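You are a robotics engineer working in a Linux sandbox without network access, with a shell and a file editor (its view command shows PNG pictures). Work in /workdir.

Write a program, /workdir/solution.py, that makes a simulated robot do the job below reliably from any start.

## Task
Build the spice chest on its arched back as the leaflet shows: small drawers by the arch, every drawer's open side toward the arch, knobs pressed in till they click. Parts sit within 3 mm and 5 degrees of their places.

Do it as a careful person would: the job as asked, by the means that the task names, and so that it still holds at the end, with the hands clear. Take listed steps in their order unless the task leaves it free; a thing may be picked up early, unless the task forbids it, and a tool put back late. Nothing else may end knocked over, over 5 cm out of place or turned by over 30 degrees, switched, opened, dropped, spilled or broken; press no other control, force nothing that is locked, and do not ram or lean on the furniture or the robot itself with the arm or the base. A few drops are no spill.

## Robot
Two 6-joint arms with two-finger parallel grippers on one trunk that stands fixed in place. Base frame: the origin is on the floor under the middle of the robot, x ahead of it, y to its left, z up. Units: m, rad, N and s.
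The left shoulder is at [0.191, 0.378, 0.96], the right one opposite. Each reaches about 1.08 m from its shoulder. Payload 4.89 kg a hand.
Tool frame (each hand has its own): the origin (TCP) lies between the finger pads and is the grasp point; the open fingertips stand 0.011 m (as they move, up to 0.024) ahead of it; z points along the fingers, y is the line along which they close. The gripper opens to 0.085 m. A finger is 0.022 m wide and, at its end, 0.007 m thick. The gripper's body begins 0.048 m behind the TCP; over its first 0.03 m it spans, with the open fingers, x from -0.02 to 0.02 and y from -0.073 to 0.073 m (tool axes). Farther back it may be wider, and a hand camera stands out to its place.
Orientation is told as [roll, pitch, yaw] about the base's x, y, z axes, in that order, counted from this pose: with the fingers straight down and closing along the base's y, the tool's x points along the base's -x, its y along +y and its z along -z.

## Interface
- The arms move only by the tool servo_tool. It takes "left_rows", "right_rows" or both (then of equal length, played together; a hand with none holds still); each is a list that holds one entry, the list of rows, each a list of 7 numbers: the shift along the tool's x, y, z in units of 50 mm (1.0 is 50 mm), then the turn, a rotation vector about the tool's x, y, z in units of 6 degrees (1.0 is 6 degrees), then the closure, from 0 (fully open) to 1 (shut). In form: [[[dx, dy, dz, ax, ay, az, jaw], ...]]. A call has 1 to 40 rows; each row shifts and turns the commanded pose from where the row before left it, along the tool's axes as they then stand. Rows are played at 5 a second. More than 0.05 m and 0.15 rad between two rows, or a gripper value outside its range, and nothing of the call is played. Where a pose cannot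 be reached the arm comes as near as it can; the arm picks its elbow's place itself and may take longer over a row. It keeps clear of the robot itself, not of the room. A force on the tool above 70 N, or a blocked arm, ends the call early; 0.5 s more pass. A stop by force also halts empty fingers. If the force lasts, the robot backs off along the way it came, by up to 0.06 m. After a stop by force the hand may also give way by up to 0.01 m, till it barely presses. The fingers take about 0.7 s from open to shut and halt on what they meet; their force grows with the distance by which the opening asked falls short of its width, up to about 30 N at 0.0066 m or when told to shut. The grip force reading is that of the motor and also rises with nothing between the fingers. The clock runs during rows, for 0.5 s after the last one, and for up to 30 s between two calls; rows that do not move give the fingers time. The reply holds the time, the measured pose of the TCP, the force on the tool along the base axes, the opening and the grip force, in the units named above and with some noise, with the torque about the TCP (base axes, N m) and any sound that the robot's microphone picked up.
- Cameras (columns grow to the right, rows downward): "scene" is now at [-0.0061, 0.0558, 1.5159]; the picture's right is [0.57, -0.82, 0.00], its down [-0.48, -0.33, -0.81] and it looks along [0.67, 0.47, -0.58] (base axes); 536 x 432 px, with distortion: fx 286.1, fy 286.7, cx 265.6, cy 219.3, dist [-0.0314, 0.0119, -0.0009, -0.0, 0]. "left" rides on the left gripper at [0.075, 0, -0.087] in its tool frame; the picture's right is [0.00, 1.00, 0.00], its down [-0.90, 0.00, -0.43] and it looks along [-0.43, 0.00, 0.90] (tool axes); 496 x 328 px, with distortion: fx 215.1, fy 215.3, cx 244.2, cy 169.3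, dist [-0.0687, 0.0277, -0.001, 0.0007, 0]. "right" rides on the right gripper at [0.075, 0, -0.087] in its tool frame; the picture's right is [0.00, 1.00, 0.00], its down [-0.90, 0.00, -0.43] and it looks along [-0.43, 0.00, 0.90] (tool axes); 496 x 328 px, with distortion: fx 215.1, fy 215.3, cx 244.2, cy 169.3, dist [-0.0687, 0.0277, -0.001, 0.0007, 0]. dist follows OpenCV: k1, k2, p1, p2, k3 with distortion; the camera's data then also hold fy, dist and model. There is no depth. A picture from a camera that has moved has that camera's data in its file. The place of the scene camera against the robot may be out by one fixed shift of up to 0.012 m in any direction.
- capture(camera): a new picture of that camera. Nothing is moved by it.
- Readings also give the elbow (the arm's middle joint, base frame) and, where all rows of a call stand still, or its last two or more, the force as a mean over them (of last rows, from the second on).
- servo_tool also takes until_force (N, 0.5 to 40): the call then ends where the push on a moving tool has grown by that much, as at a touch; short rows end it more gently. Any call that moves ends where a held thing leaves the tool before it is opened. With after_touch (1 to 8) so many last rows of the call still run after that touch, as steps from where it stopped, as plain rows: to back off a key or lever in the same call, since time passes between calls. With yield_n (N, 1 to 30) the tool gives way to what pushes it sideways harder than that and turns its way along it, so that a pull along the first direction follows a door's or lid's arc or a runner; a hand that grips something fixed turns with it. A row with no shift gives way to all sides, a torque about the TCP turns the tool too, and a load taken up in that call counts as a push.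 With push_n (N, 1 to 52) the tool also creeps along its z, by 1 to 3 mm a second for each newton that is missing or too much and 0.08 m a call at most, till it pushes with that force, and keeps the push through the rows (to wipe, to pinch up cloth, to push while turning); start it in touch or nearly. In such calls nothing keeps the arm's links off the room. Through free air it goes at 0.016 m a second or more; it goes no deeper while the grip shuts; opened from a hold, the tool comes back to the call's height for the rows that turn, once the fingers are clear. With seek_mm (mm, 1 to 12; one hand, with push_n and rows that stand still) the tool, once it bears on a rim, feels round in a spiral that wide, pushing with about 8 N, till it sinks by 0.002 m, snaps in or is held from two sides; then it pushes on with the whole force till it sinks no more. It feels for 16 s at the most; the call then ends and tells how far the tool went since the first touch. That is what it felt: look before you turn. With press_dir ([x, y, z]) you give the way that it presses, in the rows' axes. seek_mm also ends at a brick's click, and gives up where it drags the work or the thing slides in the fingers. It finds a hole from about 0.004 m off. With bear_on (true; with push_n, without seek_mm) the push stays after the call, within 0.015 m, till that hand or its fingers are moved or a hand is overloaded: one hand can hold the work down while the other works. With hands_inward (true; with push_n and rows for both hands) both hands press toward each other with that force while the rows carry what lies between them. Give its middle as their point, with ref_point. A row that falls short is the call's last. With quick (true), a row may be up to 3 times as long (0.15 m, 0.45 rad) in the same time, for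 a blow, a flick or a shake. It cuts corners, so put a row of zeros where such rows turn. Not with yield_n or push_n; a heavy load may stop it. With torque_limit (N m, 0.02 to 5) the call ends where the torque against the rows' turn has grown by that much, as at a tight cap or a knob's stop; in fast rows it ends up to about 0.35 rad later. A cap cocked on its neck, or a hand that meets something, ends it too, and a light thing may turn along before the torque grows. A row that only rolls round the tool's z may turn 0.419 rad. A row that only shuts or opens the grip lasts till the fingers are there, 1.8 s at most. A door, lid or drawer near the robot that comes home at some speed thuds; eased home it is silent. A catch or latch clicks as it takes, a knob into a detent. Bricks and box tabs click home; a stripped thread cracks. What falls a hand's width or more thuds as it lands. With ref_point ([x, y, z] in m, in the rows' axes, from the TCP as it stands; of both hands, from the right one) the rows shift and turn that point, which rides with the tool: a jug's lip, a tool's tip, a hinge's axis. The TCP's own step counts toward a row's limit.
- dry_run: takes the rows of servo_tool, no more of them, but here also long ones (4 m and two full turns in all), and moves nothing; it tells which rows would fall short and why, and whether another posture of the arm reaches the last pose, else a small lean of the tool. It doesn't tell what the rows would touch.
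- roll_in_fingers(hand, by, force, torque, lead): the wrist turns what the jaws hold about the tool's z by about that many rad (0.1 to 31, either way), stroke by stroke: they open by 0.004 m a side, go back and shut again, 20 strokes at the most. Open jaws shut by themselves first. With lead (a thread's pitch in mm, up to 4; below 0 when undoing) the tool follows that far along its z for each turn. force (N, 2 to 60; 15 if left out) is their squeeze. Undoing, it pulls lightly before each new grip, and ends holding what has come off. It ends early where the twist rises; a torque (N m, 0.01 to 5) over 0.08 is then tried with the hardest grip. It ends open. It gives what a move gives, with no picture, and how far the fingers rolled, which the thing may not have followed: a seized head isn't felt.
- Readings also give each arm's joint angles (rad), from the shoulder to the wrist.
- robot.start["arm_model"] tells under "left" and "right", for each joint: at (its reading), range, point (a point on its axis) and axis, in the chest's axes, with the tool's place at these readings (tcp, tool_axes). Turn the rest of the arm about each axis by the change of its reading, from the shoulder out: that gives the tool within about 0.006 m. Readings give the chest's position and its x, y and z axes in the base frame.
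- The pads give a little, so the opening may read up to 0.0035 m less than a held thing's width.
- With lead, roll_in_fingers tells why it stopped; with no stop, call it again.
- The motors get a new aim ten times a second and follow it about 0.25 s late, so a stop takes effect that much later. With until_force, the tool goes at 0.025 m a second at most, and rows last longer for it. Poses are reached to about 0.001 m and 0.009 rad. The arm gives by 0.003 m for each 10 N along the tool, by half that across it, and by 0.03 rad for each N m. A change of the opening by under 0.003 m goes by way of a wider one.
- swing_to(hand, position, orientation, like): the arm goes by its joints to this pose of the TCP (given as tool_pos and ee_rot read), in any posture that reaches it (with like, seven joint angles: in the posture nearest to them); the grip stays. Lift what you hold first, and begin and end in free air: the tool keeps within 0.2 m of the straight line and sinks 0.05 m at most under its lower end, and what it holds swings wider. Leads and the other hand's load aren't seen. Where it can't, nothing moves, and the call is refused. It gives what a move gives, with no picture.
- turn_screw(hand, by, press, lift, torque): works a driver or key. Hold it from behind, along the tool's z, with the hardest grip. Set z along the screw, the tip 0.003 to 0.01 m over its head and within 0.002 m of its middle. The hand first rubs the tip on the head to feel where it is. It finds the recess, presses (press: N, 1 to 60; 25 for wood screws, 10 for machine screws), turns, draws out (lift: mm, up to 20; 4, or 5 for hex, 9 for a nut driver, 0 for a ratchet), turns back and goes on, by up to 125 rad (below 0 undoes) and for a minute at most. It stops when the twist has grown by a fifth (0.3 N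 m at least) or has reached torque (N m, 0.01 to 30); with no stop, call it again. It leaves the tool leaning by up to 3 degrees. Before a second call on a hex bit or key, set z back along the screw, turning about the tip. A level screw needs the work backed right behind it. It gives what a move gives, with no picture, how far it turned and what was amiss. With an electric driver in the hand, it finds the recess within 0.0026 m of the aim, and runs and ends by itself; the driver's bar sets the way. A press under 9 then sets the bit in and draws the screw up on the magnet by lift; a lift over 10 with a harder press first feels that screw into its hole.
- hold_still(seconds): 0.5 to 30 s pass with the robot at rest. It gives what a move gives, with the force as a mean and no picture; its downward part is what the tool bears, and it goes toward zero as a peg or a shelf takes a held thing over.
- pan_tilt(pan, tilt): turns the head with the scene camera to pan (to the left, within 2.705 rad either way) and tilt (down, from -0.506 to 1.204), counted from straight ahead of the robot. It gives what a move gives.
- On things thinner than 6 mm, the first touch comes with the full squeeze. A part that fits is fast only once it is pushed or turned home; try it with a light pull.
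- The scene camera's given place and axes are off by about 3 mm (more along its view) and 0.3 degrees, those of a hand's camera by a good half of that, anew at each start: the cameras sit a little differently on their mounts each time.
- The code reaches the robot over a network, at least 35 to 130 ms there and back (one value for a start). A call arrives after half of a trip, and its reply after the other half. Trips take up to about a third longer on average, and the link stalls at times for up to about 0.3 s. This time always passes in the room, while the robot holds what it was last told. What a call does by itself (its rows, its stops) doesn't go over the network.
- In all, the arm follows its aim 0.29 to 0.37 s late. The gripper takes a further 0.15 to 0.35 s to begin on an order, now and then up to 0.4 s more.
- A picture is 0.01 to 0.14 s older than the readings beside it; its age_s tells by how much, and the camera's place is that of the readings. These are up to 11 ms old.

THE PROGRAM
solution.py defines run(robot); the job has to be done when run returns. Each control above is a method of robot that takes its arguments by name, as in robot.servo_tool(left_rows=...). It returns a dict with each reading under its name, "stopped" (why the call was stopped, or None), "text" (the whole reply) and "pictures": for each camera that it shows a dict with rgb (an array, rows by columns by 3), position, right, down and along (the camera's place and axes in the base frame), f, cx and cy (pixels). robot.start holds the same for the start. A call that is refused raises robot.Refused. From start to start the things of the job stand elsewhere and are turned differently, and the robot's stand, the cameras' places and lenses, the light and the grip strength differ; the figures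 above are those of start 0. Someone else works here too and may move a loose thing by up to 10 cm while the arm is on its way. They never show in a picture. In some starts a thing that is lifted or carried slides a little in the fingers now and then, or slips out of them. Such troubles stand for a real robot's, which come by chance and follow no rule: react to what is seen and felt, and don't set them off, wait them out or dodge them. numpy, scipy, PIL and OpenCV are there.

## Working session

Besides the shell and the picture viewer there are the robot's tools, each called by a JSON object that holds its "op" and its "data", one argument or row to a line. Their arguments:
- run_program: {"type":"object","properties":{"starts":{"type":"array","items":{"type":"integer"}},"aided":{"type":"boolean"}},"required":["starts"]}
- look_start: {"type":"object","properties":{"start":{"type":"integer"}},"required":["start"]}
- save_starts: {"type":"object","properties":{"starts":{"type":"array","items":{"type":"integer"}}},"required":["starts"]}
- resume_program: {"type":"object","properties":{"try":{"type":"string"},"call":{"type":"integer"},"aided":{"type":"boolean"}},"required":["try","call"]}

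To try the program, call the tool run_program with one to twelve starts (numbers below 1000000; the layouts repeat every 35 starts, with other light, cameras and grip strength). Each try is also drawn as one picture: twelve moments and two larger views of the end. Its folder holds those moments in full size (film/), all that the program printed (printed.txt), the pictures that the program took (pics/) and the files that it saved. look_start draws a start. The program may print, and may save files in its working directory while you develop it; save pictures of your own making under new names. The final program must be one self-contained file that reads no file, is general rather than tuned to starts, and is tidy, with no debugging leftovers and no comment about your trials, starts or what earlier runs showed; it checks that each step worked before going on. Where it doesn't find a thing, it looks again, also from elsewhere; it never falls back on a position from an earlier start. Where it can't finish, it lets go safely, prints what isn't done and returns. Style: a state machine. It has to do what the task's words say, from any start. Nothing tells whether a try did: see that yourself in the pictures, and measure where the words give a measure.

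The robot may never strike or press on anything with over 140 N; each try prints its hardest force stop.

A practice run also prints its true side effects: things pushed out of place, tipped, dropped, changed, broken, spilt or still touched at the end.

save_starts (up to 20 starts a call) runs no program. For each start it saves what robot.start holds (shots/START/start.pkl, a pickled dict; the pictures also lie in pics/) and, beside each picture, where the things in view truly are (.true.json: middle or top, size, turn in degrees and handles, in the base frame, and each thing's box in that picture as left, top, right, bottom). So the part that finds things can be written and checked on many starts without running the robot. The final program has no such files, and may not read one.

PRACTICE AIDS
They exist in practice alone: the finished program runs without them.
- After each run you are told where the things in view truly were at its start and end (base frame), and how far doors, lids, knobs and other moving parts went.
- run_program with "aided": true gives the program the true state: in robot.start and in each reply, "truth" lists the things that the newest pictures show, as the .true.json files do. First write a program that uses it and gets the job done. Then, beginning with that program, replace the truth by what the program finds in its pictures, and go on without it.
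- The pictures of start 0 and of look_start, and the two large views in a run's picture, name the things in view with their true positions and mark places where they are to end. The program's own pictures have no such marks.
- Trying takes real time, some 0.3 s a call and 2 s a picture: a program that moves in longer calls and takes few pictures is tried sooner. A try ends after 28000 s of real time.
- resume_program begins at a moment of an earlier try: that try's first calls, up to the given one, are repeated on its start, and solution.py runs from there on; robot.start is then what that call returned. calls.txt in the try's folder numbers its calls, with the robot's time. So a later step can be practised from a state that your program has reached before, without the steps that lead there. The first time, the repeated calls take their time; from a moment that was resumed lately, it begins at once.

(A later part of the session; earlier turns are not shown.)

{"op": "run_program", "data": {
  "starts": [0,6,7,8,9,18,23,20,21,22,24,26],
  "aided": true
}}

```text
start 0: the program ran to its end; ended at 1053 s after 597 calls; force stops 0; side effects: none; picture: runs/022_start0/film.png
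truly, at the start (base frame, m): arched chest back middle [0.61, 0.475, 0.75], turned 50.0 degrees; chest side middle [0.349, 0.578, 0.781], turned -135.0 degrees; chest side middle [0.381, 0.609, 0.781], turned -135.0 degrees; plain dovetailed board middle [0.412, 0.641, 0.781], turned -45.0 degrees; grooved dovetailed board middle [0.444, 0.673, 0.781], turned -45.0 degrees; chest shelf board middle [0.476, 0.705, 0.781], turned -45.0 degrees; chest divider middle [0.476, 0.769, 0.781], turned 45.0 degrees; chest divider middle [0.54, 0.705, 0.781], turned 45.0 degrees; wide spice drawer middle [0.771, 0.153, 0.775], turned 116.0 degrees; small spice drawer middle [0.682, 0.311, 0.775], turned 74.0 degrees; small spice drawer middle [0.786, 0.293, 0.775], turned 126.0 degrees; small spice drawer middle [0.938, 0.171, 0.775], turned -26.0 degrees; walnut drawer knob middle [0.863, 0.466, 0.755], turned -72.0 degrees; walnut drawer knob middle [0.933, 0.359, 0.755], turned 51.0 degrees; walnut drawer knob middle [0.979, 0.262, 0.755], turned -82.0 degrees
truly, at the end (base frame, m): arched chest back middle [0.611, 0.475, 0.75], turned 49.0 degrees; chest side middle [0.69, 0.54, 0.784], turned -131.0 degrees; chest side middle [0.559, 0.388, 0.784], turned 49.0 degrees; plain dovetailed board middle [0.671, 0.423, 0.784], turned 49.0 degrees; grooved dovetailed board middle [0.578, 0.505, 0.784], turned 49.0 degrees; chest shelf board middle [0.625, 0.464, 0.784], turned 49.0 degrees; chest divider middle [0.58, 0.459, 0.784], turned -131.0 degrees; chest divider middle [0.623, 0.509, 0.784], turned -131.0 degrees; wide spice drawer middle [0.648, 0.443, 0.784], turned 49.0 degrees; small spice drawer middle [0.559, 0.433, 0.784], turned 49.0 degrees; small spice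 drawer middle [0.644, 0.533, 0.784], turned 49.0 degrees; small spice drawer middle [0.602, 0.484, 0.784], turned 49.0 degrees; walnut drawer knob middle [0.602, 0.484, 0.824], turned -65.0 degrees; walnut drawer knob middle [0.648, 0.443, 0.824], turned -74.0 degrees; walnut drawer knob middle [0.644, 0.533, 0.824], turned 57.0 degrees; walnut drawer knob middle [0.559, 0.433, 0.824], turned -55.0 degrees
pick: the small drawer slipped from the fingers
survey: the left arm was stopped on its way
The spice chest is built.

start 6: the program ran to its end; ended at 791 s after 479 calls; force stops 0; side effects: none; picture: runs/022_start6/film.png
truly, at the start (base frame, m): arched chest back middle [0.752, -0.041, 0.75], turned -103.0 degrees; chest side middle [0.655, 0.212, 0.781], turned -180.0 degrees; chest side middle [0.7, 0.212, 0.781], turned -180.0 degrees; plain dovetailed board middle [0.745, 0.212, 0.781], turned -90.0 degrees; grooved dovetailed board middle [0.79, 0.212, 0.781], turned -90.0 degrees; chest shelf board middle [0.835, 0.212, 0.781], turned -90.0 degrees; chest divider middle [0.88, 0.257, 0.781], turned 0.0 degrees; chest divider middle [0.88, 0.167, 0.781], turned 0.0 degrees; wide spice drawer middle [0.655, -0.287, 0.775], turned -98.0 degrees; small spice drawer middle [0.743, -0.214, 0.775], turned -95.0 degrees; small spice drawer middle [0.741, -0.328, 0.775], turned 82.0 degrees; small spice drawer middle [0.736, -0.478, 0.775], turned 20.0 degrees; walnut drawer knob middle [0.912, -0.21, 0.755], turned -114.0 degrees; walnut drawer knob middle [0.807, -0.276, 0.748], turned 113.0 degrees; walnut drawer knob middle [0.965, -0.346, 0.755], turned 39.0 degrees; walnut drawer knob middle [0.924, -0.441, 0.755], turned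 -42.0 degrees
truly, at the end (base frame, m): arched chest back middle [0.749, -0.041, 0.75], turned -102.0 degrees; chest side middle [0.711, -0.135, 0.784], turned 77.0 degrees; chest side middle [0.754, 0.06, 0.784], turned -102.0 degrees; plain dovetailed board middle [0.672, -0.024, 0.784], turned 78.0 degrees; grooved dovetailed board middle [0.793, -0.051, 0.784], turned -102.0 degrees; chest shelf board middle [0.733, -0.038, 0.784], turned -103.0 degrees; chest divider middle [0.77, -0.012, 0.784], turned -103.0 degrees; chest divider middle [0.755, -0.077, 0.784], turned -103.0 degrees; wide spice drawer middle [0.703, -0.032, 0.784], turned -103.0 degrees; small spice drawer middle [0.763, -0.045, 0.784], turned -103.0 degrees; small spice drawer middle [0.749, -0.109, 0.784], turned -102.0 degrees; small spice drawer middle [0.776, 0.019, 0.784], turned -103.0 degrees; walnut drawer knob middle [0.776, 0.019, 0.824], turned -104.0 degrees; walnut drawer knob middle [0.763, -0.045, 0.824], turned -108.0 degrees; walnut drawer knob middle [0.703, -0.032, 0.824], turned 49.0 degrees; walnut drawer knob middle [0.749, -0.109, 0.824], turned -32.0 degrees
The spice chest is built.

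start 7: the program ran to its end; ended at 788 s after 472 calls; force stops 0; side effects: none; picture: runs/022_start7/film.png
truly, at the start (base frame, m): arched chest back middle [0.828, -0.03, 0.75], turned -179.0 degrees; chest side middle [0.655, 0.212, 0.781], turned -180.0 degrees; chest side middle [0.7, 0.212, 0.781], turned -180.0 degrees; plain dovetailed board middle [0.745, 0.212, 0.781], turned -90.0 degrees; grooved dovetailed board middle [0.79, 0.212, 0.781], turned -90.0 degrees; chest shelf board middle [0.835, 0.212, 0.781], turned -90.0 degrees; chest divider middle [0.88, 0.257, 0.781], turned 0.0 degrees; chest divider middle [0.88, 0.167, 0.781], turned 0.0 degrees; wide spice drawer middle [0.658, -0.28, 0.775], turned 72.0 degrees; small spice drawer middle [0.774, -0.209, 0.775], turned 38.0 degrees; small spice drawer middle [0.765, -0.333, 0.775], turned 68.0 degrees; small spice drawer middle [0.777, -0.438, 0.775], turned -156.0 degrees; walnut drawer knob middle [0.897, -0.241, 0.755], turned 107.0 degrees; walnut drawer knob middle [0.9, -0.288, 0.755], turned 105.0 degrees; walnut drawer knob middle [0.892, -0.338, 0.755], turned 71.0 degrees; walnut drawer knob middle [0.903, -0.382, 0.748], turned -92.0 degrees
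truly, at the end (base frame, m): arched chest back middle [0.739, -0.03, 0.75], turned -178.0 degrees; chest side middle [0.639, -0.016, 0.784], turned 2.0 degrees; chest side middle [0.839, -0.009, 0.784], turned -178.0 degrees; plain dovetailed board middle [0.736, 0.049, 0.784], turned -178.0 degrees; grooved dovetailed board middle [0.741, -0.075, 0.784], turned -178.0 degrees; chest shelf board middle [0.739, -0.012, 0.784], turned -178.0 degrees; chest divider middle [0.773, -0.042, 0.784], turned -178.0 degrees; chest divider middle [0.708, -0.043, 0.784], turned 2.0 degrees; wide spice drawer middle [0.738, 0.018, 0.784], turned -178.0 degrees; small spice drawer middle [0.675, -0.046, 0.784], turned -178.0 degrees; small spice drawer middle [0.805, -0.042, 0.784], turned -178.0 degrees; small spice drawer middle [0.741, -0.044, 0.784], turned -178.0 degrees; walnut drawer knob middle [0.805, -0.042, 0.824], turned 108.0 degrees; walnut drawer knob middle [0.675, -0.046, 0.824], turned 105.0 degrees; walnut drawer knob middle [0.892, -0.338, 0.755], turned 71.0 degrees; walnut drawer knob middle [0.741, -0.044, 0.824], turned -10.0 degrees
select: there is no way to grip the knob
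select: there is no way to grip the knob
select: there is no way to grip the knob
select: there is no way to grip the knob
select: there is no way to grip the knob
select: there is no way to grip the knob
Not done: 1 x knob

start 8: the program ran to its end; ended at 763 s after 446 calls; force stops 0; side effects: none; picture: runs/022_start8/film.png
truly, at the start (base frame, m): arched chest back middle [0.828, 0.04, 0.75], turned -99.0 degrees; chest side middle [0.705, 0.312, 0.781], turned -180.0 degrees; chest side middle [0.75, 0.312, 0.781], turned -180.0 degrees; plain dovetailed board middle [0.795, 0.312, 0.781], turned -90.0 degrees; grooved dovetailed board middle [0.84, 0.312, 0.781], turned -90.0 degrees; chest shelf board middle [0.885, 0.312, 0.781], turned -90.0 degrees; chest divider middle [0.93, 0.357, 0.781], turned 0.0 degrees; chest divider middle [0.93, 0.267, 0.781], turned 0.0 degrees; wide spice drawer middle [0.698, -0.242, 0.775], turned -87.0 degrees; small spice drawer middle [0.8, -0.137, 0.775], turned -121.0 degrees; small spice drawer middle [0.783, -0.24, 0.775], turned -103.0 degrees; small spice drawer middle [0.824, -0.352, 0.775], turned -129.0 degrees; walnut drawer knob middle [1.004, -0.173, 0.755], turned -115.0 degrees; walnut drawer knob middle [0.895, -0.172, 0.767], turned -85.0 degrees; walnut drawer knob middle [0.947, -0.208, 0.748], turned -103.0 degrees; walnut drawer knob middle [0.952, -0.285, 0.755], turned 167.0 degrees
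truly, at the end (base frame, m): arched chest back middle [0.784, 0.055, 0.75], turned -99.0 degrees; chest side middle [0.751, -0.041, 0.784], turned 81.0 degrees; chest side middle [0.783, 0.156, 0.784], turned -99.0 degrees; plain dovetailed board middle [0.705, 0.068, 0.784], turned -99.0 degrees; grooved dovetailed board middle [0.828, 0.047, 0.784], turned -99.0 degrees; chest shelf board middle [0.767, 0.057, 0.784], turned -99.0 degrees; chest divider middle [0.802, 0.085, 0.784], turned -99.0 degrees; chest divider middle [0.792, 0.021, 0.784], turned -99.0 degrees; wide spice drawer middle [0.737, 0.062, 0.784], turned -99.0 degrees; small spice drawer middle [0.787, -0.011, 0.784], turned -100.0 degrees; small spice drawer middle [0.808, 0.118, 0.784], turned -100.0 degrees; small spice drawer middle [0.796, 0.053, 0.784], turned -99.0 degrees; walnut drawer knob middle [0.737, 0.062, 0.824], turned -125.0 degrees; walnut drawer knob middle [0.808, 0.118, 0.824], turned -92.0 degrees; walnut drawer knob middle [0.796, 0.053, 0.824], turned -175.0 degrees; walnut drawer knob middle [0.787, -0.011, 0.824], turned 158.0 degrees
The spice chest is built.

start 9: the program ran to its end; ended at 727 s after 455 calls; force stops 0; side effects: none; picture: runs/022_start9/film.png
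truly, at the start (base frame, m): arched chest back middle [0.832, -0.044, 0.75], turned -104.0 degrees; chest side middle [0.655, 0.212, 0.781], turned -180.0 degrees; chest side middle [0.7, 0.212, 0.781], turned -180.0 degrees; plain dovetailed board middle [0.745, 0.212, 0.781], turned -90.0 degrees; grooved dovetailed board middle [0.79, 0.212, 0.781], turned -90.0 degrees; chest shelf board middle [0.835, 0.212, 0.781], turned -90.0 degrees; chest divider middle [0.88, 0.257, 0.781], turned 0.0 degrees; chest divider middle [0.88, 0.167, 0.781], turned 0.0 degrees; wide spice drawer middle [0.662, -0.259, 0.775], turned -88.0 degrees; small spice drawer middle [0.824, -0.259, 0.775], turned -75.0 degrees; small spice drawer middle [0.765, -0.353, 0.775], turned 169.0 degrees; small spice drawer middle [0.703, -0.459, 0.775], turned 151.0 degrees; walnut drawer knob middle [0.896, -0.241, 0.767], turned -86.0 degrees; walnut drawer knob middle [0.94, -0.289, 0.755], turned 164.0 degrees; walnut drawer knob middle [0.857, -0.321, 0.748], turned 159.0 degrees; walnut drawer knob middle [0.9, -0.46, 0.755], turned -150.0 degrees
truly, at the end (base frame, m): arched chest back middle [0.741, -0.043, 0.75], turned -104.0 degrees; chest side middle [0.7, -0.136, 0.784], turned 76.0 degrees; chest side middle [0.75, 0.058, 0.784], turned -105.0 degrees; plain dovetailed board middle [0.664, -0.024, 0.784], turned -104.0 degrees; grooved dovetailed board middle [0.785, -0.054, 0.784], turned -104.0 degrees; chest shelf board middle [0.725, -0.039, 0.784], turned -104.0 degrees; chest divider middle [0.762, -0.014, 0.784], turned -104.0 degrees; chest divider middle [0.747, -0.078, 0.784], turned 76.0 degrees; wide spice drawer middle [0.695, -0.03, 0.784], turned -105.0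 degrees; small spice drawer middle [0.755, -0.047, 0.784], turned -104.0 degrees; small spice drawer middle [0.739, -0.109, 0.784], turned -105.0 degrees; small spice drawer middle [0.772, 0.017, 0.784], turned -104.0 degrees; walnut drawer knob middle [0.772, 0.017, 0.824], turned -77.0 degrees; walnut drawer knob middle [0.755, -0.047, 0.824], turned 172.0 degrees; walnut drawer knob middle [0.695, -0.03, 0.824], turned 137.0 degrees; walnut drawer knob middle [0.739, -0.109, 0.824], turned -140.0 degrees
The spice chest is built.

start 18: the program ran to its end; ended at 725 s after 430 calls; force stops 0; side effects: none; picture: runs/022_start18/film.png
truly, at the start (base frame, m): arched chest back middle [0.808, 0.07, 0.75], turned 3.0 degrees; chest side middle [0.655, 0.362, 0.781], turned -180.0 degrees; chest side middle [0.7, 0.362, 0.781], turned -180.0 degrees; plain dovetailed board middle [0.745, 0.362, 0.781], turned -90.0 degrees; grooved dovetailed board middle [0.79, 0.362, 0.781], turned -90.0 degrees; chest shelf board middle [0.835, 0.362, 0.781], turned -90.0 degrees; chest divider middle [0.88, 0.407, 0.781], turned 0.0 degrees; chest divider middle [0.88, 0.317, 0.781], turned 0.0 degrees; wide spice drawer middle [0.654, -0.168, 0.775], turned -93.0 degrees; small spice drawer middle [0.76, -0.087, 0.775], turned -83.0 degrees; small spice drawer middle [0.762, -0.17, 0.775], turned 84.0 degrees; small spice drawer middle [0.757, -0.287, 0.775], turned -108.0 degrees; walnut drawer knob middle [0.936, -0.077, 0.755], turned -80.0 degrees; walnut drawer knob middle [0.889, -0.121, 0.755], turned 11.0 degrees; walnut drawer knob middle [0.902, -0.172, 0.755], turned -9.0 degrees; walnut drawer knob middle [0.883, -0.24, 0.748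], turned -77.0 degrees
truly, at the end (base frame, m): arched chest back middle [0.763, 0.07, 0.75], turned 3.0 degrees; chest side middle [0.864, 0.059, 0.784], turned -177.0 degrees; chest side middle [0.664, 0.047, 0.784], turned 3.0 degrees; plain dovetailed board middle [0.767, -0.009, 0.784], turned -177.0 degrees; grooved dovetailed board middle [0.76, 0.115, 0.784], turned 3.0 degrees; chest shelf board middle [0.764, 0.053, 0.784], turned 3.0 degrees; chest divider middle [0.729, 0.082, 0.784], turned -177.0 degrees; chest divider middle [0.795, 0.086, 0.784], turned 3.0 degrees; wide spice drawer middle [0.766, 0.023, 0.784], turned 3.0 degrees; small spice drawer middle [0.827, 0.087, 0.784], turned 3.0 degrees; small spice drawer middle [0.763, 0.084, 0.784], turned 3.0 degrees; small spice drawer middle [0.696, 0.081, 0.784], turned 3.0 degrees; walnut drawer knob middle [0.766, 0.023, 0.824], turned -76.0 degrees; walnut drawer knob middle [0.827, 0.087, 0.824], turned 14.0 degrees; walnut drawer knob middle [0.763, 0.084, 0.824], turned -7.0 degrees; walnut drawer knob middle [0.696, 0.081, 0.824], turned -29.0 degrees
The spice chest is built.

start 23: the program ran to its end; ended at 1102 s after 678 calls; force stops 0; side effects: none; picture: runs/022_start23/film.png
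truly, at the start (base frame, m): arched chest back middle [0.874, 0.014, 0.75], turned -30.0 degrees; chest side middle [0.705, 0.262, 0.781], turned -180.0 degrees; chest side middle [0.75, 0.262, 0.781], turned -180.0 degrees; plain dovetailed board middle [0.795, 0.262, 0.781], turned -90.0 degrees; grooved dovetailed board middle [0.84, 0.262, 0.781], turned -90.0 degrees; chest shelf board middle [0.885, 0.262, 0.781], turned -90.0 degrees; chest divider middle [0.93, 0.307, 0.781], turned 0.0 degrees; chest divider middle [0.93, 0.217, 0.781], turned 0.0 degrees; wide spice drawer middle [0.706, -0.283, 0.775], turned -93.0 degrees; small spice drawer middle [0.804, -0.178, 0.775], turned -99.0 degrees; small spice drawer middle [0.828, -0.293, 0.775], turned -142.0 degrees; small spice drawer middle [0.822, -0.425, 0.775], turned 155.0 degrees; walnut drawer knob middle [0.987, -0.178, 0.755], turned -165.0 degrees; walnut drawer knob middle [0.859, -0.207, 0.748], turned 94.0 degrees; walnut drawer knob middle [0.98, -0.263, 0.755], turned 155.0 degrees; walnut drawer knob middle [0.956, -0.31, 0.755], turned 43.0 degrees
truly, at the end (base frame, m): arched chest back middle [0.799, 0.011, 0.75], turned -29.0 degrees; chest side middle [0.878, -0.052, 0.784], turned 150.0 degrees; chest side middle [0.704, 0.046, 0.784], turned -29.0 degrees; plain dovetailed board middle [0.761, -0.058, 0.784], turned -30.0 degrees; grooved dovetailed board middle [0.822, 0.051, 0.784], turned -29.0 degrees; chest shelf board middle [0.791, -0.003, 0.784], turned -29.0 degrees; chest divider middle [0.778, 0.039, 0.784], turned -30.0 degrees; chest divider middle [0.835, 0.007, 0.784], turned 150.0 degrees; wide spice drawer middle [0.777, -0.029, 0.784], turned -29.0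 degrees; small spice drawer middle [0.749, 0.055, 0.784], turned -29.0 degrees; small spice drawer middle [0.806, 0.024, 0.784], turned -30.0 degrees; small spice drawer middle [0.863, -0.009, 0.784], turned -30.0 degrees; walnut drawer knob middle [0.806, 0.024, 0.824], turned -173.0 degrees; walnut drawer knob middle [0.777, -0.029, 0.824], turned 53.0 degrees; walnut drawer knob middle [0.863, -0.009, 0.824], turned 149.0 degrees; walnut drawer knob middle [0.749, 0.055, 0.824], turned 38.0 degrees
pick: the knob is no longer where it was
survey: the knob is not to be found
survey: the knob is not to be found
select: there is no way to grip the knob
survey: the knob is not to be found
The spice chest is built.

start 20: the program ran to its end; ended at 285 s after 167 calls; force stops 0; side effects: none; picture: runs/022_start20/film.png
truly, at the start (base frame, m): arched chest back middle [0.877, 0.008, 0.75], turned -87.0 degrees; chest side middle [0.705, 0.262, 0.781], turned -180.0 degrees; chest side middle [0.75, 0.262, 0.781], turned -180.0 degrees; plain dovetailed board middle [0.795, 0.262, 0.781], turned -90.0 degrees; grooved dovetailed board middle [0.84, 0.262, 0.781], turned -90.0 degrees; chest shelf board middle [0.885, 0.262, 0.781], turned -90.0 degrees; chest divider middle [0.93, 0.307, 0.781], turned 0.0 degrees; chest divider middle [0.93, 0.217, 0.781], turned 0.0 degrees; wide spice drawer middle [0.716, -0.195, 0.775], turned 94.0 degrees; small spice drawer middle [0.808, -0.161, 0.775], turned -97.0 degrees; small spice drawer middle [0.803, -0.274, 0.775], turned 107.0 degrees; small spice drawer middle [0.757, -0.387, 0.775], turned 17.0 degrees; walnut drawer knob middle [0.928, -0.135, 0.755], turned 75.0 degrees;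 walnut drawer knob middle [0.997, -0.268, 0.755], turned -58.0 degrees; walnut drawer knob middle [0.91, -0.283, 0.767], turned -88.0 degrees; walnut drawer knob middle [0.967, -0.363, 0.755], turned -173.0 degrees
truly, at the end (base frame, m): arched chest back middle [0.804, 0.039, 0.75], turned -86.0 degrees; chest side middle [0.793, -0.062, 0.784], turned 94.0 degrees; chest side middle [0.937, 0.065, 0.775], turned -180.0 degrees; plain dovetailed board middle [0.795, 0.262, 0.781], turned -90.0 degrees; grooved dovetailed board middle [0.84, 0.262, 0.781], turned -90.0 degrees; chest shelf board middle [0.885, 0.262, 0.781], turned -90.0 degrees; chest divider middle [0.93, 0.307, 0.781], turned 0.0 degrees; chest divider middle [0.93, 0.217, 0.781], turned 0.0 degrees; wide spice drawer middle [0.716, -0.195, 0.775], turned 94.0 degrees; small spice drawer middle [0.808, -0.161, 0.775], turned -97.0 degrees; small spice drawer middle [0.803, -0.274, 0.775], turned 107.0 degrees; small spice drawer middle [0.757, -0.387, 0.775], turned 17.0 degrees; walnut drawer knob middle [0.928, -0.135, 0.755], turned 75.0 degrees; walnut drawer knob middle [0.997, -0.268, 0.755], turned -58.0 degrees; walnut drawer knob middle [0.91, -0.283, 0.767], turned -88.0 degrees; walnut drawer knob middle [0.967, -0.363, 0.755], turned -173.0 degrees
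Not done: 1 x side, 1 x plain dovetailed board, 1 x grooved dovetailed board, 1 x shelf, 2 x divider, 3 x small drawer, 1 x wide drawer, 4 x knob

start 21: the program ran to its end; ended at 728 s after 418 calls; force stops 0; side effects: none; picture: runs/022_start21/film.png
truly, at the start (base frame, m): arched chest back middle [0.771, 0.043, 0.75], turned -170.0 degrees; chest side middle [0.655, 0.312, 0.781], turned -180.0 degrees; chest side middle [0.7, 0.312, 0.781], turned -180.0 degrees; plain dovetailed board middle [0.745, 0.312, 0.781], turned -90.0 degrees; grooved dovetailed board middle [0.79, 0.312, 0.781], turned -90.0 degrees; chest shelf board middle [0.835, 0.312, 0.781], turned -90.0 degrees; chest divider middle [0.88, 0.357, 0.781], turned 0.0 degrees; chest divider middle [0.88, 0.267, 0.781], turned 0.0 degrees; wide spice drawer middle [0.642, -0.234, 0.775], turned -90.0 degrees; small spice drawer middle [0.722, -0.117, 0.775], turned -92.0 degrees; small spice drawer middle [0.751, -0.215, 0.775], turned 63.0 degrees; small spice drawer middle [0.901, -0.393, 0.775], turned -3.0 degrees; walnut drawer knob middle [0.938, -0.143, 0.755], turned -1.0 degrees; walnut drawer knob middle [0.848, -0.177, 0.767], turned -88.0 degrees; walnut drawer knob middle [0.914, -0.264, 0.755], turned -149.0 degrees; walnut drawer knob middle [0.945, -0.304, 0.755], turned -22.0 degrees
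truly, at the end (base frame, m): arched chest back middle [0.772, 0.043, 0.75], turned -171.0 degrees; chest side middle [0.67, 0.043, 0.784], turned 9.0 degrees; chest side middle [0.868, 0.076, 0.784], turned -171.0 degrees; plain dovetailed board middle [0.759, 0.121, 0.784], turned 9.0 degrees; grooved dovetailed board middle [0.779, -0.002, 0.784], turned -171.0 degrees; chest shelf board middle [0.769, 0.059, 0.784], turned -171.0 degrees; chest divider middle [0.806, 0.034, 0.784], turned -171.0 degrees; chest divider middle [0.741, 0.023, 0.784], turned 9.0 degrees; wide spice drawer middle [0.764, 0.089, 0.784], turned -171.0 degrees; small spice drawer middle [0.839, 0.04, 0.784], turned -170.0 degrees; small spice drawer middle [0.71, 0.019, 0.784], turned -171.0 degrees; small spice drawer middle [0.773, 0.029, 0.784], turned -171.0 degrees; walnut drawer knob middle [0.773, 0.029, 0.824], turned 9.0 degrees; walnut drawer knob middle [0.839, 0.04, 0.824], turned -78.0 degrees; walnut drawer knob middle [0.71, 0.019, 0.824], turned -139.0 degrees; walnut drawer knob middle [0.764, 0.089, 0.824], turned -13.0 degrees
The spice chest is built.

start 22: the program ran to its end; ended at 879 s after 482 calls; force stops 0; side effects: none; picture: runs/022_start22/film.png
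truly, at the start (base frame, m): arched chest back middle [0.807, 0.055, 0.75], turned 68.0 degrees; chest side middle [0.655, 0.312, 0.781], turned -180.0 degrees; chest side middle [0.7, 0.312, 0.781], turned -180.0 degrees; plain dovetailed board middle [0.745, 0.312, 0.781], turned -90.0 degrees; grooved dovetailed board middle [0.79, 0.312, 0.781], turned -90.0 degrees; chest shelf board middle [0.835, 0.312, 0.781], turned -90.0 degrees; chest divider middle [0.88, 0.357, 0.781], turned 0.0 degrees; chest divider middle [0.88, 0.267, 0.781], turned 0.0 degrees; wide spice drawer middle [0.632, -0.184, 0.775], turned -89.0 degrees; small spice drawer middle [0.712, -0.138, 0.775], turned -77.0 degrees; small spice drawer middle [0.761, -0.245, 0.775], turned 82.0 degrees; small spice drawer middle [0.737, -0.416, 0.775], turned -18.0 degrees; walnut drawer knob middle [0.949, -0.151, 0.755], turned 14.0 degrees; walnut drawer knob middle [0.887, -0.166, 0.755], turned -84.0 degrees; walnut drawer knob middle [0.84, -0.225, 0.767], turned -98.0 degrees; walnut drawer knob middle [0.91, -0.292, 0.755], turned 137.0 degrees
truly, at the end (base frame, m): arched chest back middle [0.749, 0.052, 0.75], turned 67.0 degrees; chest side middle [0.803, 0.138, 0.784], turned -112.0 degrees; chest side middle [0.726, -0.047, 0.784], turned 67.0 degrees; plain dovetailed board middle [0.822, 0.021, 0.784], turned 67.0 degrees; grooved dovetailed board middle [0.707, 0.069, 0.784], turned 67.0 degrees; chest shelf board middle [0.765, 0.045, 0.784], turned 67.0 degrees; chest divider middle [0.723, 0.027, 0.784], turned -113.0 degrees; chest divider middle [0.748, 0.087, 0.784], turned 67.0 degrees; wide spice drawer middle [0.792, 0.033, 0.784], turned 67.0 degrees; small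 spice drawer middle [0.712, -0.003, 0.784], turned 67.0 degrees; small spice drawer middle [0.736, 0.056, 0.784], turned 67.0 degrees; small spice drawer middle [0.763, 0.118, 0.784], turned 67.0 degrees; walnut drawer knob middle [0.736, 0.056, 0.824], turned 13.0 degrees; walnut drawer knob middle [0.887, -0.166, 0.755], turned -84.0 degrees; walnut drawer knob middle [0.712, -0.003, 0.824], turned -99.0 degrees; walnut drawer knob middle [0.763, 0.118, 0.824], turned 137.0 degrees
carry: the side slipped from the fingers
select: there is no way to grip the knob
select: there is no way to grip the knob
select: there is no way to grip the knob
select: there is no way to grip the knob
select: there is no way to grip the knob
select: there is no way to grip the knob
Not done: 1 x knob

start 24: the program ran to its end; ended at 805 s after 462 calls; force stops 0; side effects: none; picture: runs/022_start24/film.png
truly, at the start (base frame, m): arched chest back middle [0.793, -0.031, 0.75], turned -99.0 degrees; chest side middle [0.655, 0.212, 0.781], turned -180.0 degrees; chest side middle [0.7, 0.212, 0.781], turned -180.0 degrees; plain dovetailed board middle [0.745, 0.212, 0.781], turned -90.0 degrees; grooved dovetailed board middle [0.79, 0.212, 0.781], turned -90.0 degrees; chest shelf board middle [0.835, 0.212, 0.781], turned -90.0 degrees; chest divider middle [0.88, 0.257, 0.781], turned 0.0 degrees; chest divider middle [0.88, 0.167, 0.781], turned 0.0 degrees; wide spice drawer middle [0.66, -0.373, 0.775], turned -109.0 degrees; small spice drawer middle [0.651, -0.216, 0.775], turned -72.0 degrees; small spice drawer middle [0.774, -0.341, 0.775], turned -73.0 degrees; small spice drawer middle [0.811, -0.469, 0.775], turned -160.0 degrees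; walnut drawer knob middle [0.816, -0.277, 0.755], turned -134.0 degrees; walnut drawer knob middle [0.936, -0.293, 0.755], turned 30.0 degrees; walnut drawer knob middle [0.89, -0.34, 0.755], turned 152.0 degrees; walnut drawer knob middle [0.907, -0.393, 0.755], turned 118.0 degrees
truly, at the end (base frame, m): arched chest back middle [0.702, -0.013, 0.75], turned -102.0 degrees; chest side middle [0.664, -0.108, 0.784], turned 78.0 degrees; chest side middle [0.706, 0.088, 0.784], turned -102.0 degrees; plain dovetailed board middle [0.624, 0.003, 0.784], turned 78.0 degrees; grooved dovetailed board middle [0.746, -0.023, 0.784], turned -102.0 degrees; chest shelf board middle [0.685, -0.01, 0.784], turned -102.0 degrees; chest divider middle [0.708, -0.048, 0.784], turned 78.0 degrees; chest divider middle [0.721, 0.016, 0.784], turned -102.0 degrees; wide spice drawer middle [0.655, -0.003, 0.784], turned -102.0 degrees; small spice drawer middle [0.729, 0.047, 0.784], turned -102.0 degrees; small spice drawer middle [0.701, -0.08, 0.784], turned -102.0 degrees; small spice drawer middle [0.715, -0.016, 0.784], turned -102.0 degrees; walnut drawer knob middle [0.729, 0.047, 0.824], turned -124.0 degrees; walnut drawer knob middle [0.715, -0.016, 0.824], turned 42.0 degrees; walnut drawer knob middle [0.89, -0.34, 0.755], turned 152.0 degrees; walnut drawer knob middle [0.701, -0.08, 0.824], turned 131.0 degrees
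draw_near: the arched back is no longer where it was
carry: the left arm was stopped on its way
select: there is no way to grip the knob
select: there is no way to grip the knob
select: there is no way to grip the knob
select: there is no way to grip the knob
select: there is no way to grip the knob
select: there is no way to grip the knob
Not done: 1 x knob

start 26: the program ran to its end; ended at 746 s after 437 calls; force stops 0; side effects: none; picture: runs/022_start26/film.png
truly, at the start (base frame, m): arched chest back middle [0.776, 0.022, 0.75], turned 14.0 degrees; chest side middle [0.655, 0.262, 0.781], turned -180.0 degrees; chest side middle [0.7, 0.262, 0.781], turned -180.0 degrees; plain dovetailed board middle [0.745, 0.262, 0.781], turned -90.0 degrees; grooved dovetailed board middle [0.79, 0.262, 0.781], turned -90.0 degrees; chest shelf board middle [0.835, 0.262, 0.781], turned -90.0 degrees; chest divider middle [0.88, 0.307, 0.781], turned 0.0 degrees; chest divider middle [0.88, 0.217, 0.781], turned 0.0 degrees; wide spice drawer middle [0.664, -0.312, 0.775], turned -91.0 degrees; small spice drawer middle [0.77, -0.157, 0.775], turned -114.0 degrees; small spice drawer middle [0.744, -0.251, 0.775], turned 108.0 degrees; small spice drawer middle [0.762, -0.428, 0.775], turned 77.0 degrees; walnut drawer knob middle [0.894, -0.135, 0.755], turned 108.0 degrees; walnut drawer knob middle [0.908, -0.247, 0.755], turned 92.0 degrees; walnut drawer knob middle [0.962, -0.286, 0.755], turned -75.0 degrees; walnut drawer knob middle [0.958, -0.333, 0.755], turned -52.0 degrees
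truly, at the end (base frame, m): arched chest back middle [0.744, 0.007, 0.75], turned 13.0 degrees; chest side middle [0.846, 0.013, 0.784], turned -167.0 degrees; chest side middle [0.651, -0.033, 0.784], turned 13.0 degrees; plain dovetailed board middle [0.762, -0.071, 0.784], turned 13.0 degrees; grooved dovetailed board middle [0.734, 0.051, 0.784], turned 13.0 degrees; chest shelf board middle [0.748, -0.01, 0.784], turned 14.0 degrees; chest divider middle [0.773, 0.027, 0.784], turned -167.0 degrees; chest divider middle [0.709, 0.012, 0.784], turned 13.0 degrees; wide spice drawer middle [0.756, -0.039, 0.784], turned 14.0 degrees; small spice drawer middle [0.74, 0.02, 0.784], turned 13.0 degrees; small spice drawer middle [0.677, 0.004, 0.784], turned 13.0 degrees; small spice drawer middle [0.804, 0.034, 0.784], turned 13.0 degrees; walnut drawer knob middle [0.677, 0.004, 0.824], turned 99.0 degrees; walnut drawer knob middle [0.804, 0.034, 0.824], turned 82.0 degrees; walnut drawer knob middle [0.756, -0.039, 0.824], turned -85.0 degrees; walnut drawer knob middle [0.74, 0.02, 0.824], turned -63.0 degrees
The spice chest is built.
```

```bash
cd /workdir; grep -v '^  #' runs/022_start20/log.txt | cut -c1-170 | sed -n '20,110p'
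```

```text
   found small drawer (803.2 -274.5 774.2) yaw 107.21 tilt 0.07
   orient flip False [   0.    -96.48 -119.81   -4.26] (803.2 -274.5 774.2) yaw 107.21 tilt 0.07
   found small drawer (756.6 -387.6 774.2) yaw 17.20 tilt 0.02
   orient flip False [  0.   -71.81 -71.73 -12.15] (756.6 -387.6 774.2) yaw 17.20 tilt 0.02
   found knob block (910.0 -260.3 750.3) yaw 91.47 tilt 0.05
   found knob (928.7 -135.2 754.4) yaw 0.48 tilt 0.00
   found knob (967.4 -363.9 754.4) yaw 0.10 tilt 0.00
   found knob (910.9 -283.3 766.4) yaw 0.57 tilt 0.00
>> choose side cpu6
>> make_room side cpu6
>> draw_near side cpu7
   grasped arched back left cost 0.00 (859.1 6.7 748.6) yaw -87.38 tilt 0.12 w 0.068 [-0.1 -0.5 0.2]mm [-0 0 -3]mrad sup 0.92 154
>> choose side cpu7
>> make_room side cpu7
>> choose side cpu7
>> select side cpu7
>> pick side cpu7
   grasped side left cost 0.00 (704.5 262.2 780.5) yaw 89.99 tilt 0.12 w 0.0119 [0.3 -0.1 0.1]mm [0 1 -2]mrad sup 0.89 117
>> dispatch side cpu7
>> carry side cpu7
>> align side cpu7
   at [-1.8 -2.6 26.7]mm [-1 0 -12]mrad slid [0.2 -0.3 -0.1]mm [-3 6 1]mrad chest (787.0 36.7 748.5) yaw -86.12  sup 0.88 196 0.92 399
   orient flip False [   0.   -132.45  -33.01  -99.17] (792.1 -65.8 810.1) yaw 3.18 tilt 0.06
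>> enter side cpu7
   h [-0.3 1.1 3.5]mm [-1 0 -4]mrad 
   at [-0.1 -0.1 3.3]mm [2 -1 -3]mrad slid [0.1 -0.2 -0.2]mm [0 4 -0]mrad chest (786.8 38.0 748.5) yaw -86.22  sup 0.90 151 0.90 166
>> slide_home side cpu8
   h [0.1 -0.1 -0.1]mm [2 -1 -3]mrad 
   h [0.0 -0.1 0.0]mm [2 -3 -2]mrad *
>> check side cpu8
   sits side 0.3 [-0.1 -0.1 0.0]mm [-3 4 -1]mrad sup 0.88 294 chest 0.88
>> choose side cpu8
>> select side cpu8
>> pick side cpu11
   grasped side left cost 0.57 (749.2 262.1 780.5) yaw 89.74 tilt 0.11 w 0.0118 [0.2 -0.2 0.0]mm [0 0 -0]mrad sup 0.70 167
>> dispatch side cpu11
>> set_down side cpu11
>> choose side cpu11
>> survey side cpu11
   found side (936.3 67.0 774.8) yaw 90.57 tilt 0.03
   orient flip False [   0.   -210.41  -16.89 -193.53] (936.3 67.0 774.8) yaw 90.57 tilt 0.03
>> choose side cpu13
>> select side cpu13
>> pick side cpu14
   grasped side left cost 0.42 (936.7 67.3 774.8) yaw 90.26 tilt 0.11 w 0.0119 [0.3 -0.2 -0.0]mm [-0 -1 -1]mrad sup 0.97 174
>> dispatch side cpu14
>> set_down side cpu14
>> choose side cpu14
>> survey side cpu14
   found side (936.8 66.4 774.8) yaw 89.74 tilt 0.09
   orient flip False [   0.   -138.46  -21.84 -116.58] (936.8 66.4 774.8) yaw 89.74 tilt 0.09
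>> choose side cpu16
>> select side cpu16
>> pick side cpu17
   grasped side left cost 0.42 (937.3 66.0 774.8) yaw 89.70 tilt 0.21 w 0.0119 [-0.3 0.0 0.0]mm [0 0 -0]mrad sup 0.98 126
>> dispatch side cpu17
>> set_down side cpu17
>> choose side cpu17
>> survey side cpu17
   found side (937.6 66.6 774.7) yaw 90.27 tilt 0.06
   orient flip False [   0.   -220.95  -21.55 -199.46] (937.6 66.6 774.7) yaw 90.27 tilt 0.06
>> choose side cpu18
>> select side cpu18
>> pick side cpu19
   grasped side left cost 0.42 (937.1 66.6 774.8) yaw 90.27 tilt 0.03 w 0.0121 [0.0 0.2 0.1]mm [0 -0 -1]mrad sup 0.96 174
>> dispatch side cpu19
>> set_down side cpu19
>> choose side cpu19
>> survey side cpu19
   found side (937.9 65.4 774.8) yaw 89.75 tilt 0.03
   orient flip False [   0.   -208.65  -19.16 -189.08] (937.9 65.4 774.8) yaw 89.75 tilt 0.03
>> choose side cpu21
>> select side cpu21
>> pick side cpu22
   grasped side left cost 0.42 (938.5 65.4 774.8) yaw 89.84 tilt 0.26 w 0.012 [0.1 -0.2 0.1]mm [-0 -0 1]mrad sup 0.98 128
>> dispatch side cpu22
>> set_down side cpu22
>> choose side cpu22
>> survey side cpu22
   found side (937.1 67.3 774.5) yaw 90.34 tilt 0.16
   orient flip False [   0.   -135.51  -21.65 -113.4 ] (937.1 67.3 774.5) yaw 90.34 tilt 0.16
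>> choose side cpu24
>> select side cpu24
>> pick side cpu24
   grasped side left cost 0.42 (937.1 67.3 774.5) yaw 90.10 tilt 0.02 w 0.0119 [0.0 -0.4 -0.0]mm [-1 -0 -0]mrad sup 0.97 177
>> dispatch side cpu24
>> set_down side cpu24
>> choose side cpu24
>> withdraw side cpu24
!! Not done: 1 x side, 1 x plain dovetailed board, 1 x grooved dovetailed board, 1 x shelf, 2 x divider, 3 x small drawer, 1 x wide drawer, 4 x knob
```

```bash
cd /workdir && for s in 7 22 24 23; do echo == $s; grep -v '^  #' runs/022_start$s/log.txt | grep "found knob\|!!\|grasped knob" | cut -c1-170; done
```

```text
== 7
   found knob block (856.8 -312.1 750.5) yaw 89.95 tilt 0.03
   found knob (897.3 -241.2 754.6) yaw -0.70 tilt 0.00
   found knob (892.1 -337.9 754.6) yaw -0.33 tilt 0.00
   found knob (903.5 -382.9 747.6) yaw 94.57 tilt 76.00
   found knob (900.3 -288.2 754.6) yaw 0.17 tilt 0.00
   grasped knob right cost 0.00 (897.8 -241.9 754.6) yaw -0.52 tilt 0.00 w 0.0208 [0.5 -0.4 -0.0]mm [-0 0 0]mrad sup 0.82 44
   grasped knob right cost 0.00 (900.6 -289.0 754.6) yaw 0.29 tilt 0.11 w 0.0207 [0.4 -0.8 -0.0]mm [0 0 -0]mrad sup 0.77 44
   grasped knob right cost 0.71 (903.7 -383.3 747.9) yaw 91.01 tilt 76.00 w 0.0213 [0.1 0.2 0.5]mm [-0 -58 -14]mrad sup 0.80 169
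   found knob (730.4 -378.8 747.5) yaw -129.72 tilt 76.00
   grasped knob right cost 0.95 (729.8 -377.7 747.6) yaw -131.16 tilt 75.99 w 0.0204 [-0.2 -0.2 1.1]mm [-0 -24 -6]mrad sup 0.72 176
!! select: there is no way to grip the knob
   found knob (892.4 -338.0 754.5) yaw 0.93 tilt 0.00
!! select: there is no way to grip the knob
   found knob (892.4 -338.1 754.7) yaw -0.39 tilt 0.00
!! select: there is no way to grip the knob
   found knob (892.5 -338.0 754.6) yaw 0.49 tilt 0.00
!! select: there is no way to grip the knob
   found knob (892.4 -337.8 754.5) yaw 0.94 tilt 0.00
!! select: there is no way to grip the knob
   found knob (892.4 -337.8 754.6) yaw -0.47 tilt 0.00
!! select: there is no way to grip the knob
!! Not done: 1 x knob
== 22
   found knob block (843.1 -203.6 748.2) yaw 81.56 tilt 0.08
   found knob (910.1 -293.6 752.4) yaw 0.59 tilt 0.01
   found knob (840.3 -226.7 764.4) yaw -0.09 tilt 0.00
   found knob (887.7 -166.8 752.3) yaw -0.14 tilt 0.00
!! carry: the side slipped from the fingers
   found knob (949.2 -152.3 752.3) yaw 0.27 tilt 0.00
   grasped knob right cost 0.00 (839.8 -225.6 764.4) yaw 0.11 tilt 0.11 w 0.0202 [-0.6 1.0 0.0]mm [-0 0 0]mrad sup 0.84 38
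   grasped knob right cost 0.00 (909.1 -291.5 752.4) yaw 0.40 tilt 0.23 w 0.0207 [-0.9 1.1 0.0]mm [0 0 0]mrad sup 0.90 44
   grasped knob right cost 0.19 (948.7 -150.6 752.4) yaw 0.48 tilt 0.39 w 0.0204 [-0.5 1.1 0.0]mm [0 0 1]mrad sup 0.90 44
!! select: there is no way to grip the knob
   found knob (887.4 -166.0 752.3) yaw -1.11 tilt 0.00
!! select: there is no way to grip the knob
   found knob (887.1 -165.9 752.3) yaw 1.09 tilt 0.01
!! select: there is no way to grip the knob
   found knob (887.5 -166.1 752.3) yaw 0.10 tilt 0.01
!! select: there is no way to grip the knob
   found knob (887.3 -166.2 752.4) yaw 0.09 tilt 0.00
!! select: there is no way to grip the knob
   found knob (886.8 -165.8 752.4) yaw 1.56 tilt 0.00
!! select: there is no way to grip the knob
!! Not done: 1 x knob
== 24
   found knob (882.4 123.8 747.6) yaw -37.45 tilt 76.00
   found knob block (854.7 -324.5 750.6) yaw 89.18 tilt 0.04
   found knob (907.7 -393.5 754.8) yaw -0.53 tilt 0.00
   found knob (936.4 -293.4 754.7) yaw -0.70 tilt 0.00
   found knob (816.3 -276.7 754.8) yaw 0.85 tilt 0.00
!! draw_near: the arched back is no longer where it was
!! carry: the left arm was stopped on its way
   grasped knob right cost 0.00 (816.3 -277.1 754.8) yaw 0.69 tilt 0.00 w 0.0208 [-0.1 0.1 0.0]mm [-0 0 -0]mrad sup 0.81 44
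   grasped knob right cost 0.00 (907.6 -394.1 754.8) yaw -0.92 tilt 0.40 w 0.0208 [-0.2 -0.0 -0.0]mm [0 0 0]mrad sup 0.67 44
   grasped knob right cost 0.00 (936.5 -293.6 754.7) yaw -0.29 tilt 0.00 w 0.0204 [0.1 -0.0 0.0]mm [-0 0 0]mrad sup 0.75 44
   found knob (890.4 -340.0 754.7) yaw -0.90 tilt 0.00
!! select: there is no way to grip the knob
   found knob (890.6 -339.8 754.7) yaw -0.10 tilt 0.00
!! select: there is no way to grip the knob
   found knob (890.3 -339.8 754.7) yaw -0.05 tilt 0.00
!! select: there is no way to grip the knob
   found knob (890.6 -339.7 754.7) yaw 0.38 tilt 0.01
!! select: there is no way to grip the knob
   found knob (890.6 -339.6 754.6) yaw 0.46 tilt 0.00
!! select: there is no way to grip the knob
   found knob (890.2 -339.9 754.8) yaw -0.82 tilt 0.00
!! select: there is no way to grip the knob
!! Not done: 1 x knob
== 23
   found knob block (906.7 -262.7 750.4) yaw 89.90 tilt 0.04
   found knob (986.9 -178.8 754.5) yaw -0.13 tilt 0.00
   found knob (980.1 -263.8 754.5) yaw -0.67 tilt 0.00
   found knob (956.1 -310.9 754.5) yaw -1.47 tilt 0.00
   found knob (853.4 -202.2 747.4) yaw 20.75 tilt 76.00
   grasped knob right cost 0.00 (956.1 -309.5 754.5) yaw -1.72 tilt 0.00 w 0.0207 [-0.1 1.1 0.0]mm [-0 0 0]mrad sup 0.83 44
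   grasped knob right cost 0.19 (980.3 -263.3 754.5) yaw -1.03 tilt 0.00 w 0.0208 [0.2 0.9 0.0]mm [-0 -0 -1]mrad sup 0.90 44
   grasped knob right cost 0.19 (987.2 -177.7 754.6) yaw 0.11 tilt 0.00 w 0.0207 [0.3 1.1 0.0]mm [-0 0 -0]mrad sup 0.86 44
!! pick: the knob is no longer where it was
!! survey: the knob is not to be found
!! survey: the knob is not to be found
   found knob (827.7 -108.5 756.4) yaw 61.94 tilt 76.00
!! select: there is no way to grip the knob
!! survey: the knob is not to be found
   found knob (859.1 -207.0 747.6) yaw -88.42 tilt 76.00
   grasped knob right cost 0.95 (859.2 -207.2 747.8) yaw -89.13 tilt 76.00 w 0.0208 [-0.4 0.2 -0.1]mm [0 -7 -2]mrad sup 0.78 176
!! The spice chest is built.
```

```bash
cd /workdir && grep -B12 -A14 "no longer where" runs/022_start24/log.txt | cut -c1-200; echo ......; grep -B6 -A8 "stopped on its way" runs/022_start24/log.txt | cut -c1-260; echo ......; grep -B4 -A4 "stopped on its way" runs/022_start0/log.txt | cut -c1-260
```

```text
  #44 capture right
  #45 t72.4 r95 Rx7 [0.7036,-0.4282,0.9833] [0.003,-0.079,-0.016] F[0.2,0.1,0.7] w0.0854   
  #46 capture right
  #47 t74.7 r98 Rx7 [0.6544,-0.4807,0.9671] [-0.009,-0.426,0.696] F[-1.1,0.9,0.5] w0.0854   
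  #48 capture right
   found small drawer (810.9 -469.5 774.5) yaw 20.10 tilt 0.05
   orient flip True [  0.   -96.39 -76.01 -10.59] (810.9 -469.5 774.5) yaw -159.90 tilt 0.05
>> choose side cpu9
>> make_room side cpu9
>> draw_near side cpu9
  #49 t79.2 r103 Rx15 [0.7924,0.071,0.8197] [0.007,-0.005,1.407] F[-0.4,0.7,-0.3] w0.0854   
  #50 capture right
!! draw_near: the arched back is no longer where it was
>> recover side cpu9
>> choose side cpu9
>> survey side cpu9
  #51 t82.5 r107 Rx11 [0.7262,-0.0378,0.9284] [0.0,-0.433,0.203] F[0.1,0.5,-0.1] w0.0854   
  #52 capture right
  #53 t84.8 r110 Rx7 [0.7743,-0.0261,0.9344] [0.004,-0.077,0.9] F[-0.5,-1.0,-0.1] w0.0854   
  #54 capture right
  #55 t87.1 r113 Rx7 [0.7769,-0.0781,0.9278] [0.0,-0.426,1.6] F[-0.2,0.3,-0.5] w0.0854   
  #56 capture right
   found arched back (686.1 -9.2 748.7) yaw -102.29 tilt 0.07
>> choose side cpu11
>> make_room side cpu11
>> choose side cpu11
>> select side cpu11
......
  #198 t337.6 r514 Lx2 [0.8797,0.2571,0.811] [0.0,0.005,1.559] F[-0.02,0.12,0.04] w0.0081   
   grasped divider left cost 0.00 (879.7 257.2 780.6) yaw 89.32 tilt 0.01 w 0.0081 [-0.1 -0.6 0.0]mm [-0 0 -6]mrad sup 0.74 82
  #199 t339.1 r516 Lx4 [0.8797,0.257,0.8351] [0.0,0.005,1.559] F[-0.3,0.3,-1.4] w0.0081   
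>> dispatch divider cpu16
>> carry divider cpu16
  #200 t343.2 r522 Lx18 [0.7013,0.0831,0.9007] [-0.002,0.005,-0.216] F[-0.3,0.4,0.3] w0.0002  stopped in row 17 (left hand): the held thing left the tool; the commanded pose is now the measured one 
!! carry: the left arm was stopped on its way
>> recover divider cpu16
  #201 t345.0 r524 Lx2 [0.7013,0.0844,0.9005] [-0.002,0.005,-0.215] F[0.02,0.41,-0.06] w0.013   
  #202 t346.9 r525 Lx6 [0.7016,0.0842,0.9553] [-0.002,0.005,-0.215] F[0.2,-0.2,0.0] w0.013   
>> choose divider cpu16
>> survey divider cpu16
  #203 t349.1 r527 Lx7 [0.6662,0.12,0.9291] [0.004,-0.428,-0.787] F[0.0,0.4,-0.1] w0.0851   
  #204 capture left
  #205 t351.4 r530 Lx7 [0.7032,0.0831,0.9346] [0.002,-0.075,-0.084] F[-1.2,-0.4,-1.1] w0.0851   
......
  #469 t854.1 r1285 Lx40 [0.4458,0.3795,1.0911] [0.42,-0.073,-1.342] F[0.0,0.0,0.1] w0.0851   
  #470 t862.9 r1292 Lx40 [0.3368,0.4494,1.0963] [0.407,-0.125,-1.203] F[0.8,0.5,0.1] w0.0851   
  #471 t864.2 r1294 Lx40 [0.3309,0.4527,1.0977] [0.408,-0.136,-1.169] F[1.1,-1.0,0.3] w0.0851   {'left hand out of reach, approached as far as the arm can': "row 3 (row 3: the arm would meet the robot's body; short by 0.003 m and 0.017 rad)"}
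  #472 t865.1 r1295 Lx12 [0.3309,0.4528,1.0977] [0.408,-0.136,-1.169] F[0.2,0.2,-0.4] w0.0851   {'left hand out of reach, approached as far as the arm can': "row 1 (row 1: the arm would meet the robot's body; short by 0.003 m and 0.017 rad)"}
!! survey: the left arm was stopped on its way
>> recover knob cpu43
>> choose knob cpu43
>> survey knob cpu43
  #473 t869.5 r1299 Lx18 [0.6921,0.29,0.9256] [-0.005,-0.433,-1.367] F[0.0,-0.7,-0.3] w0.0851   
```

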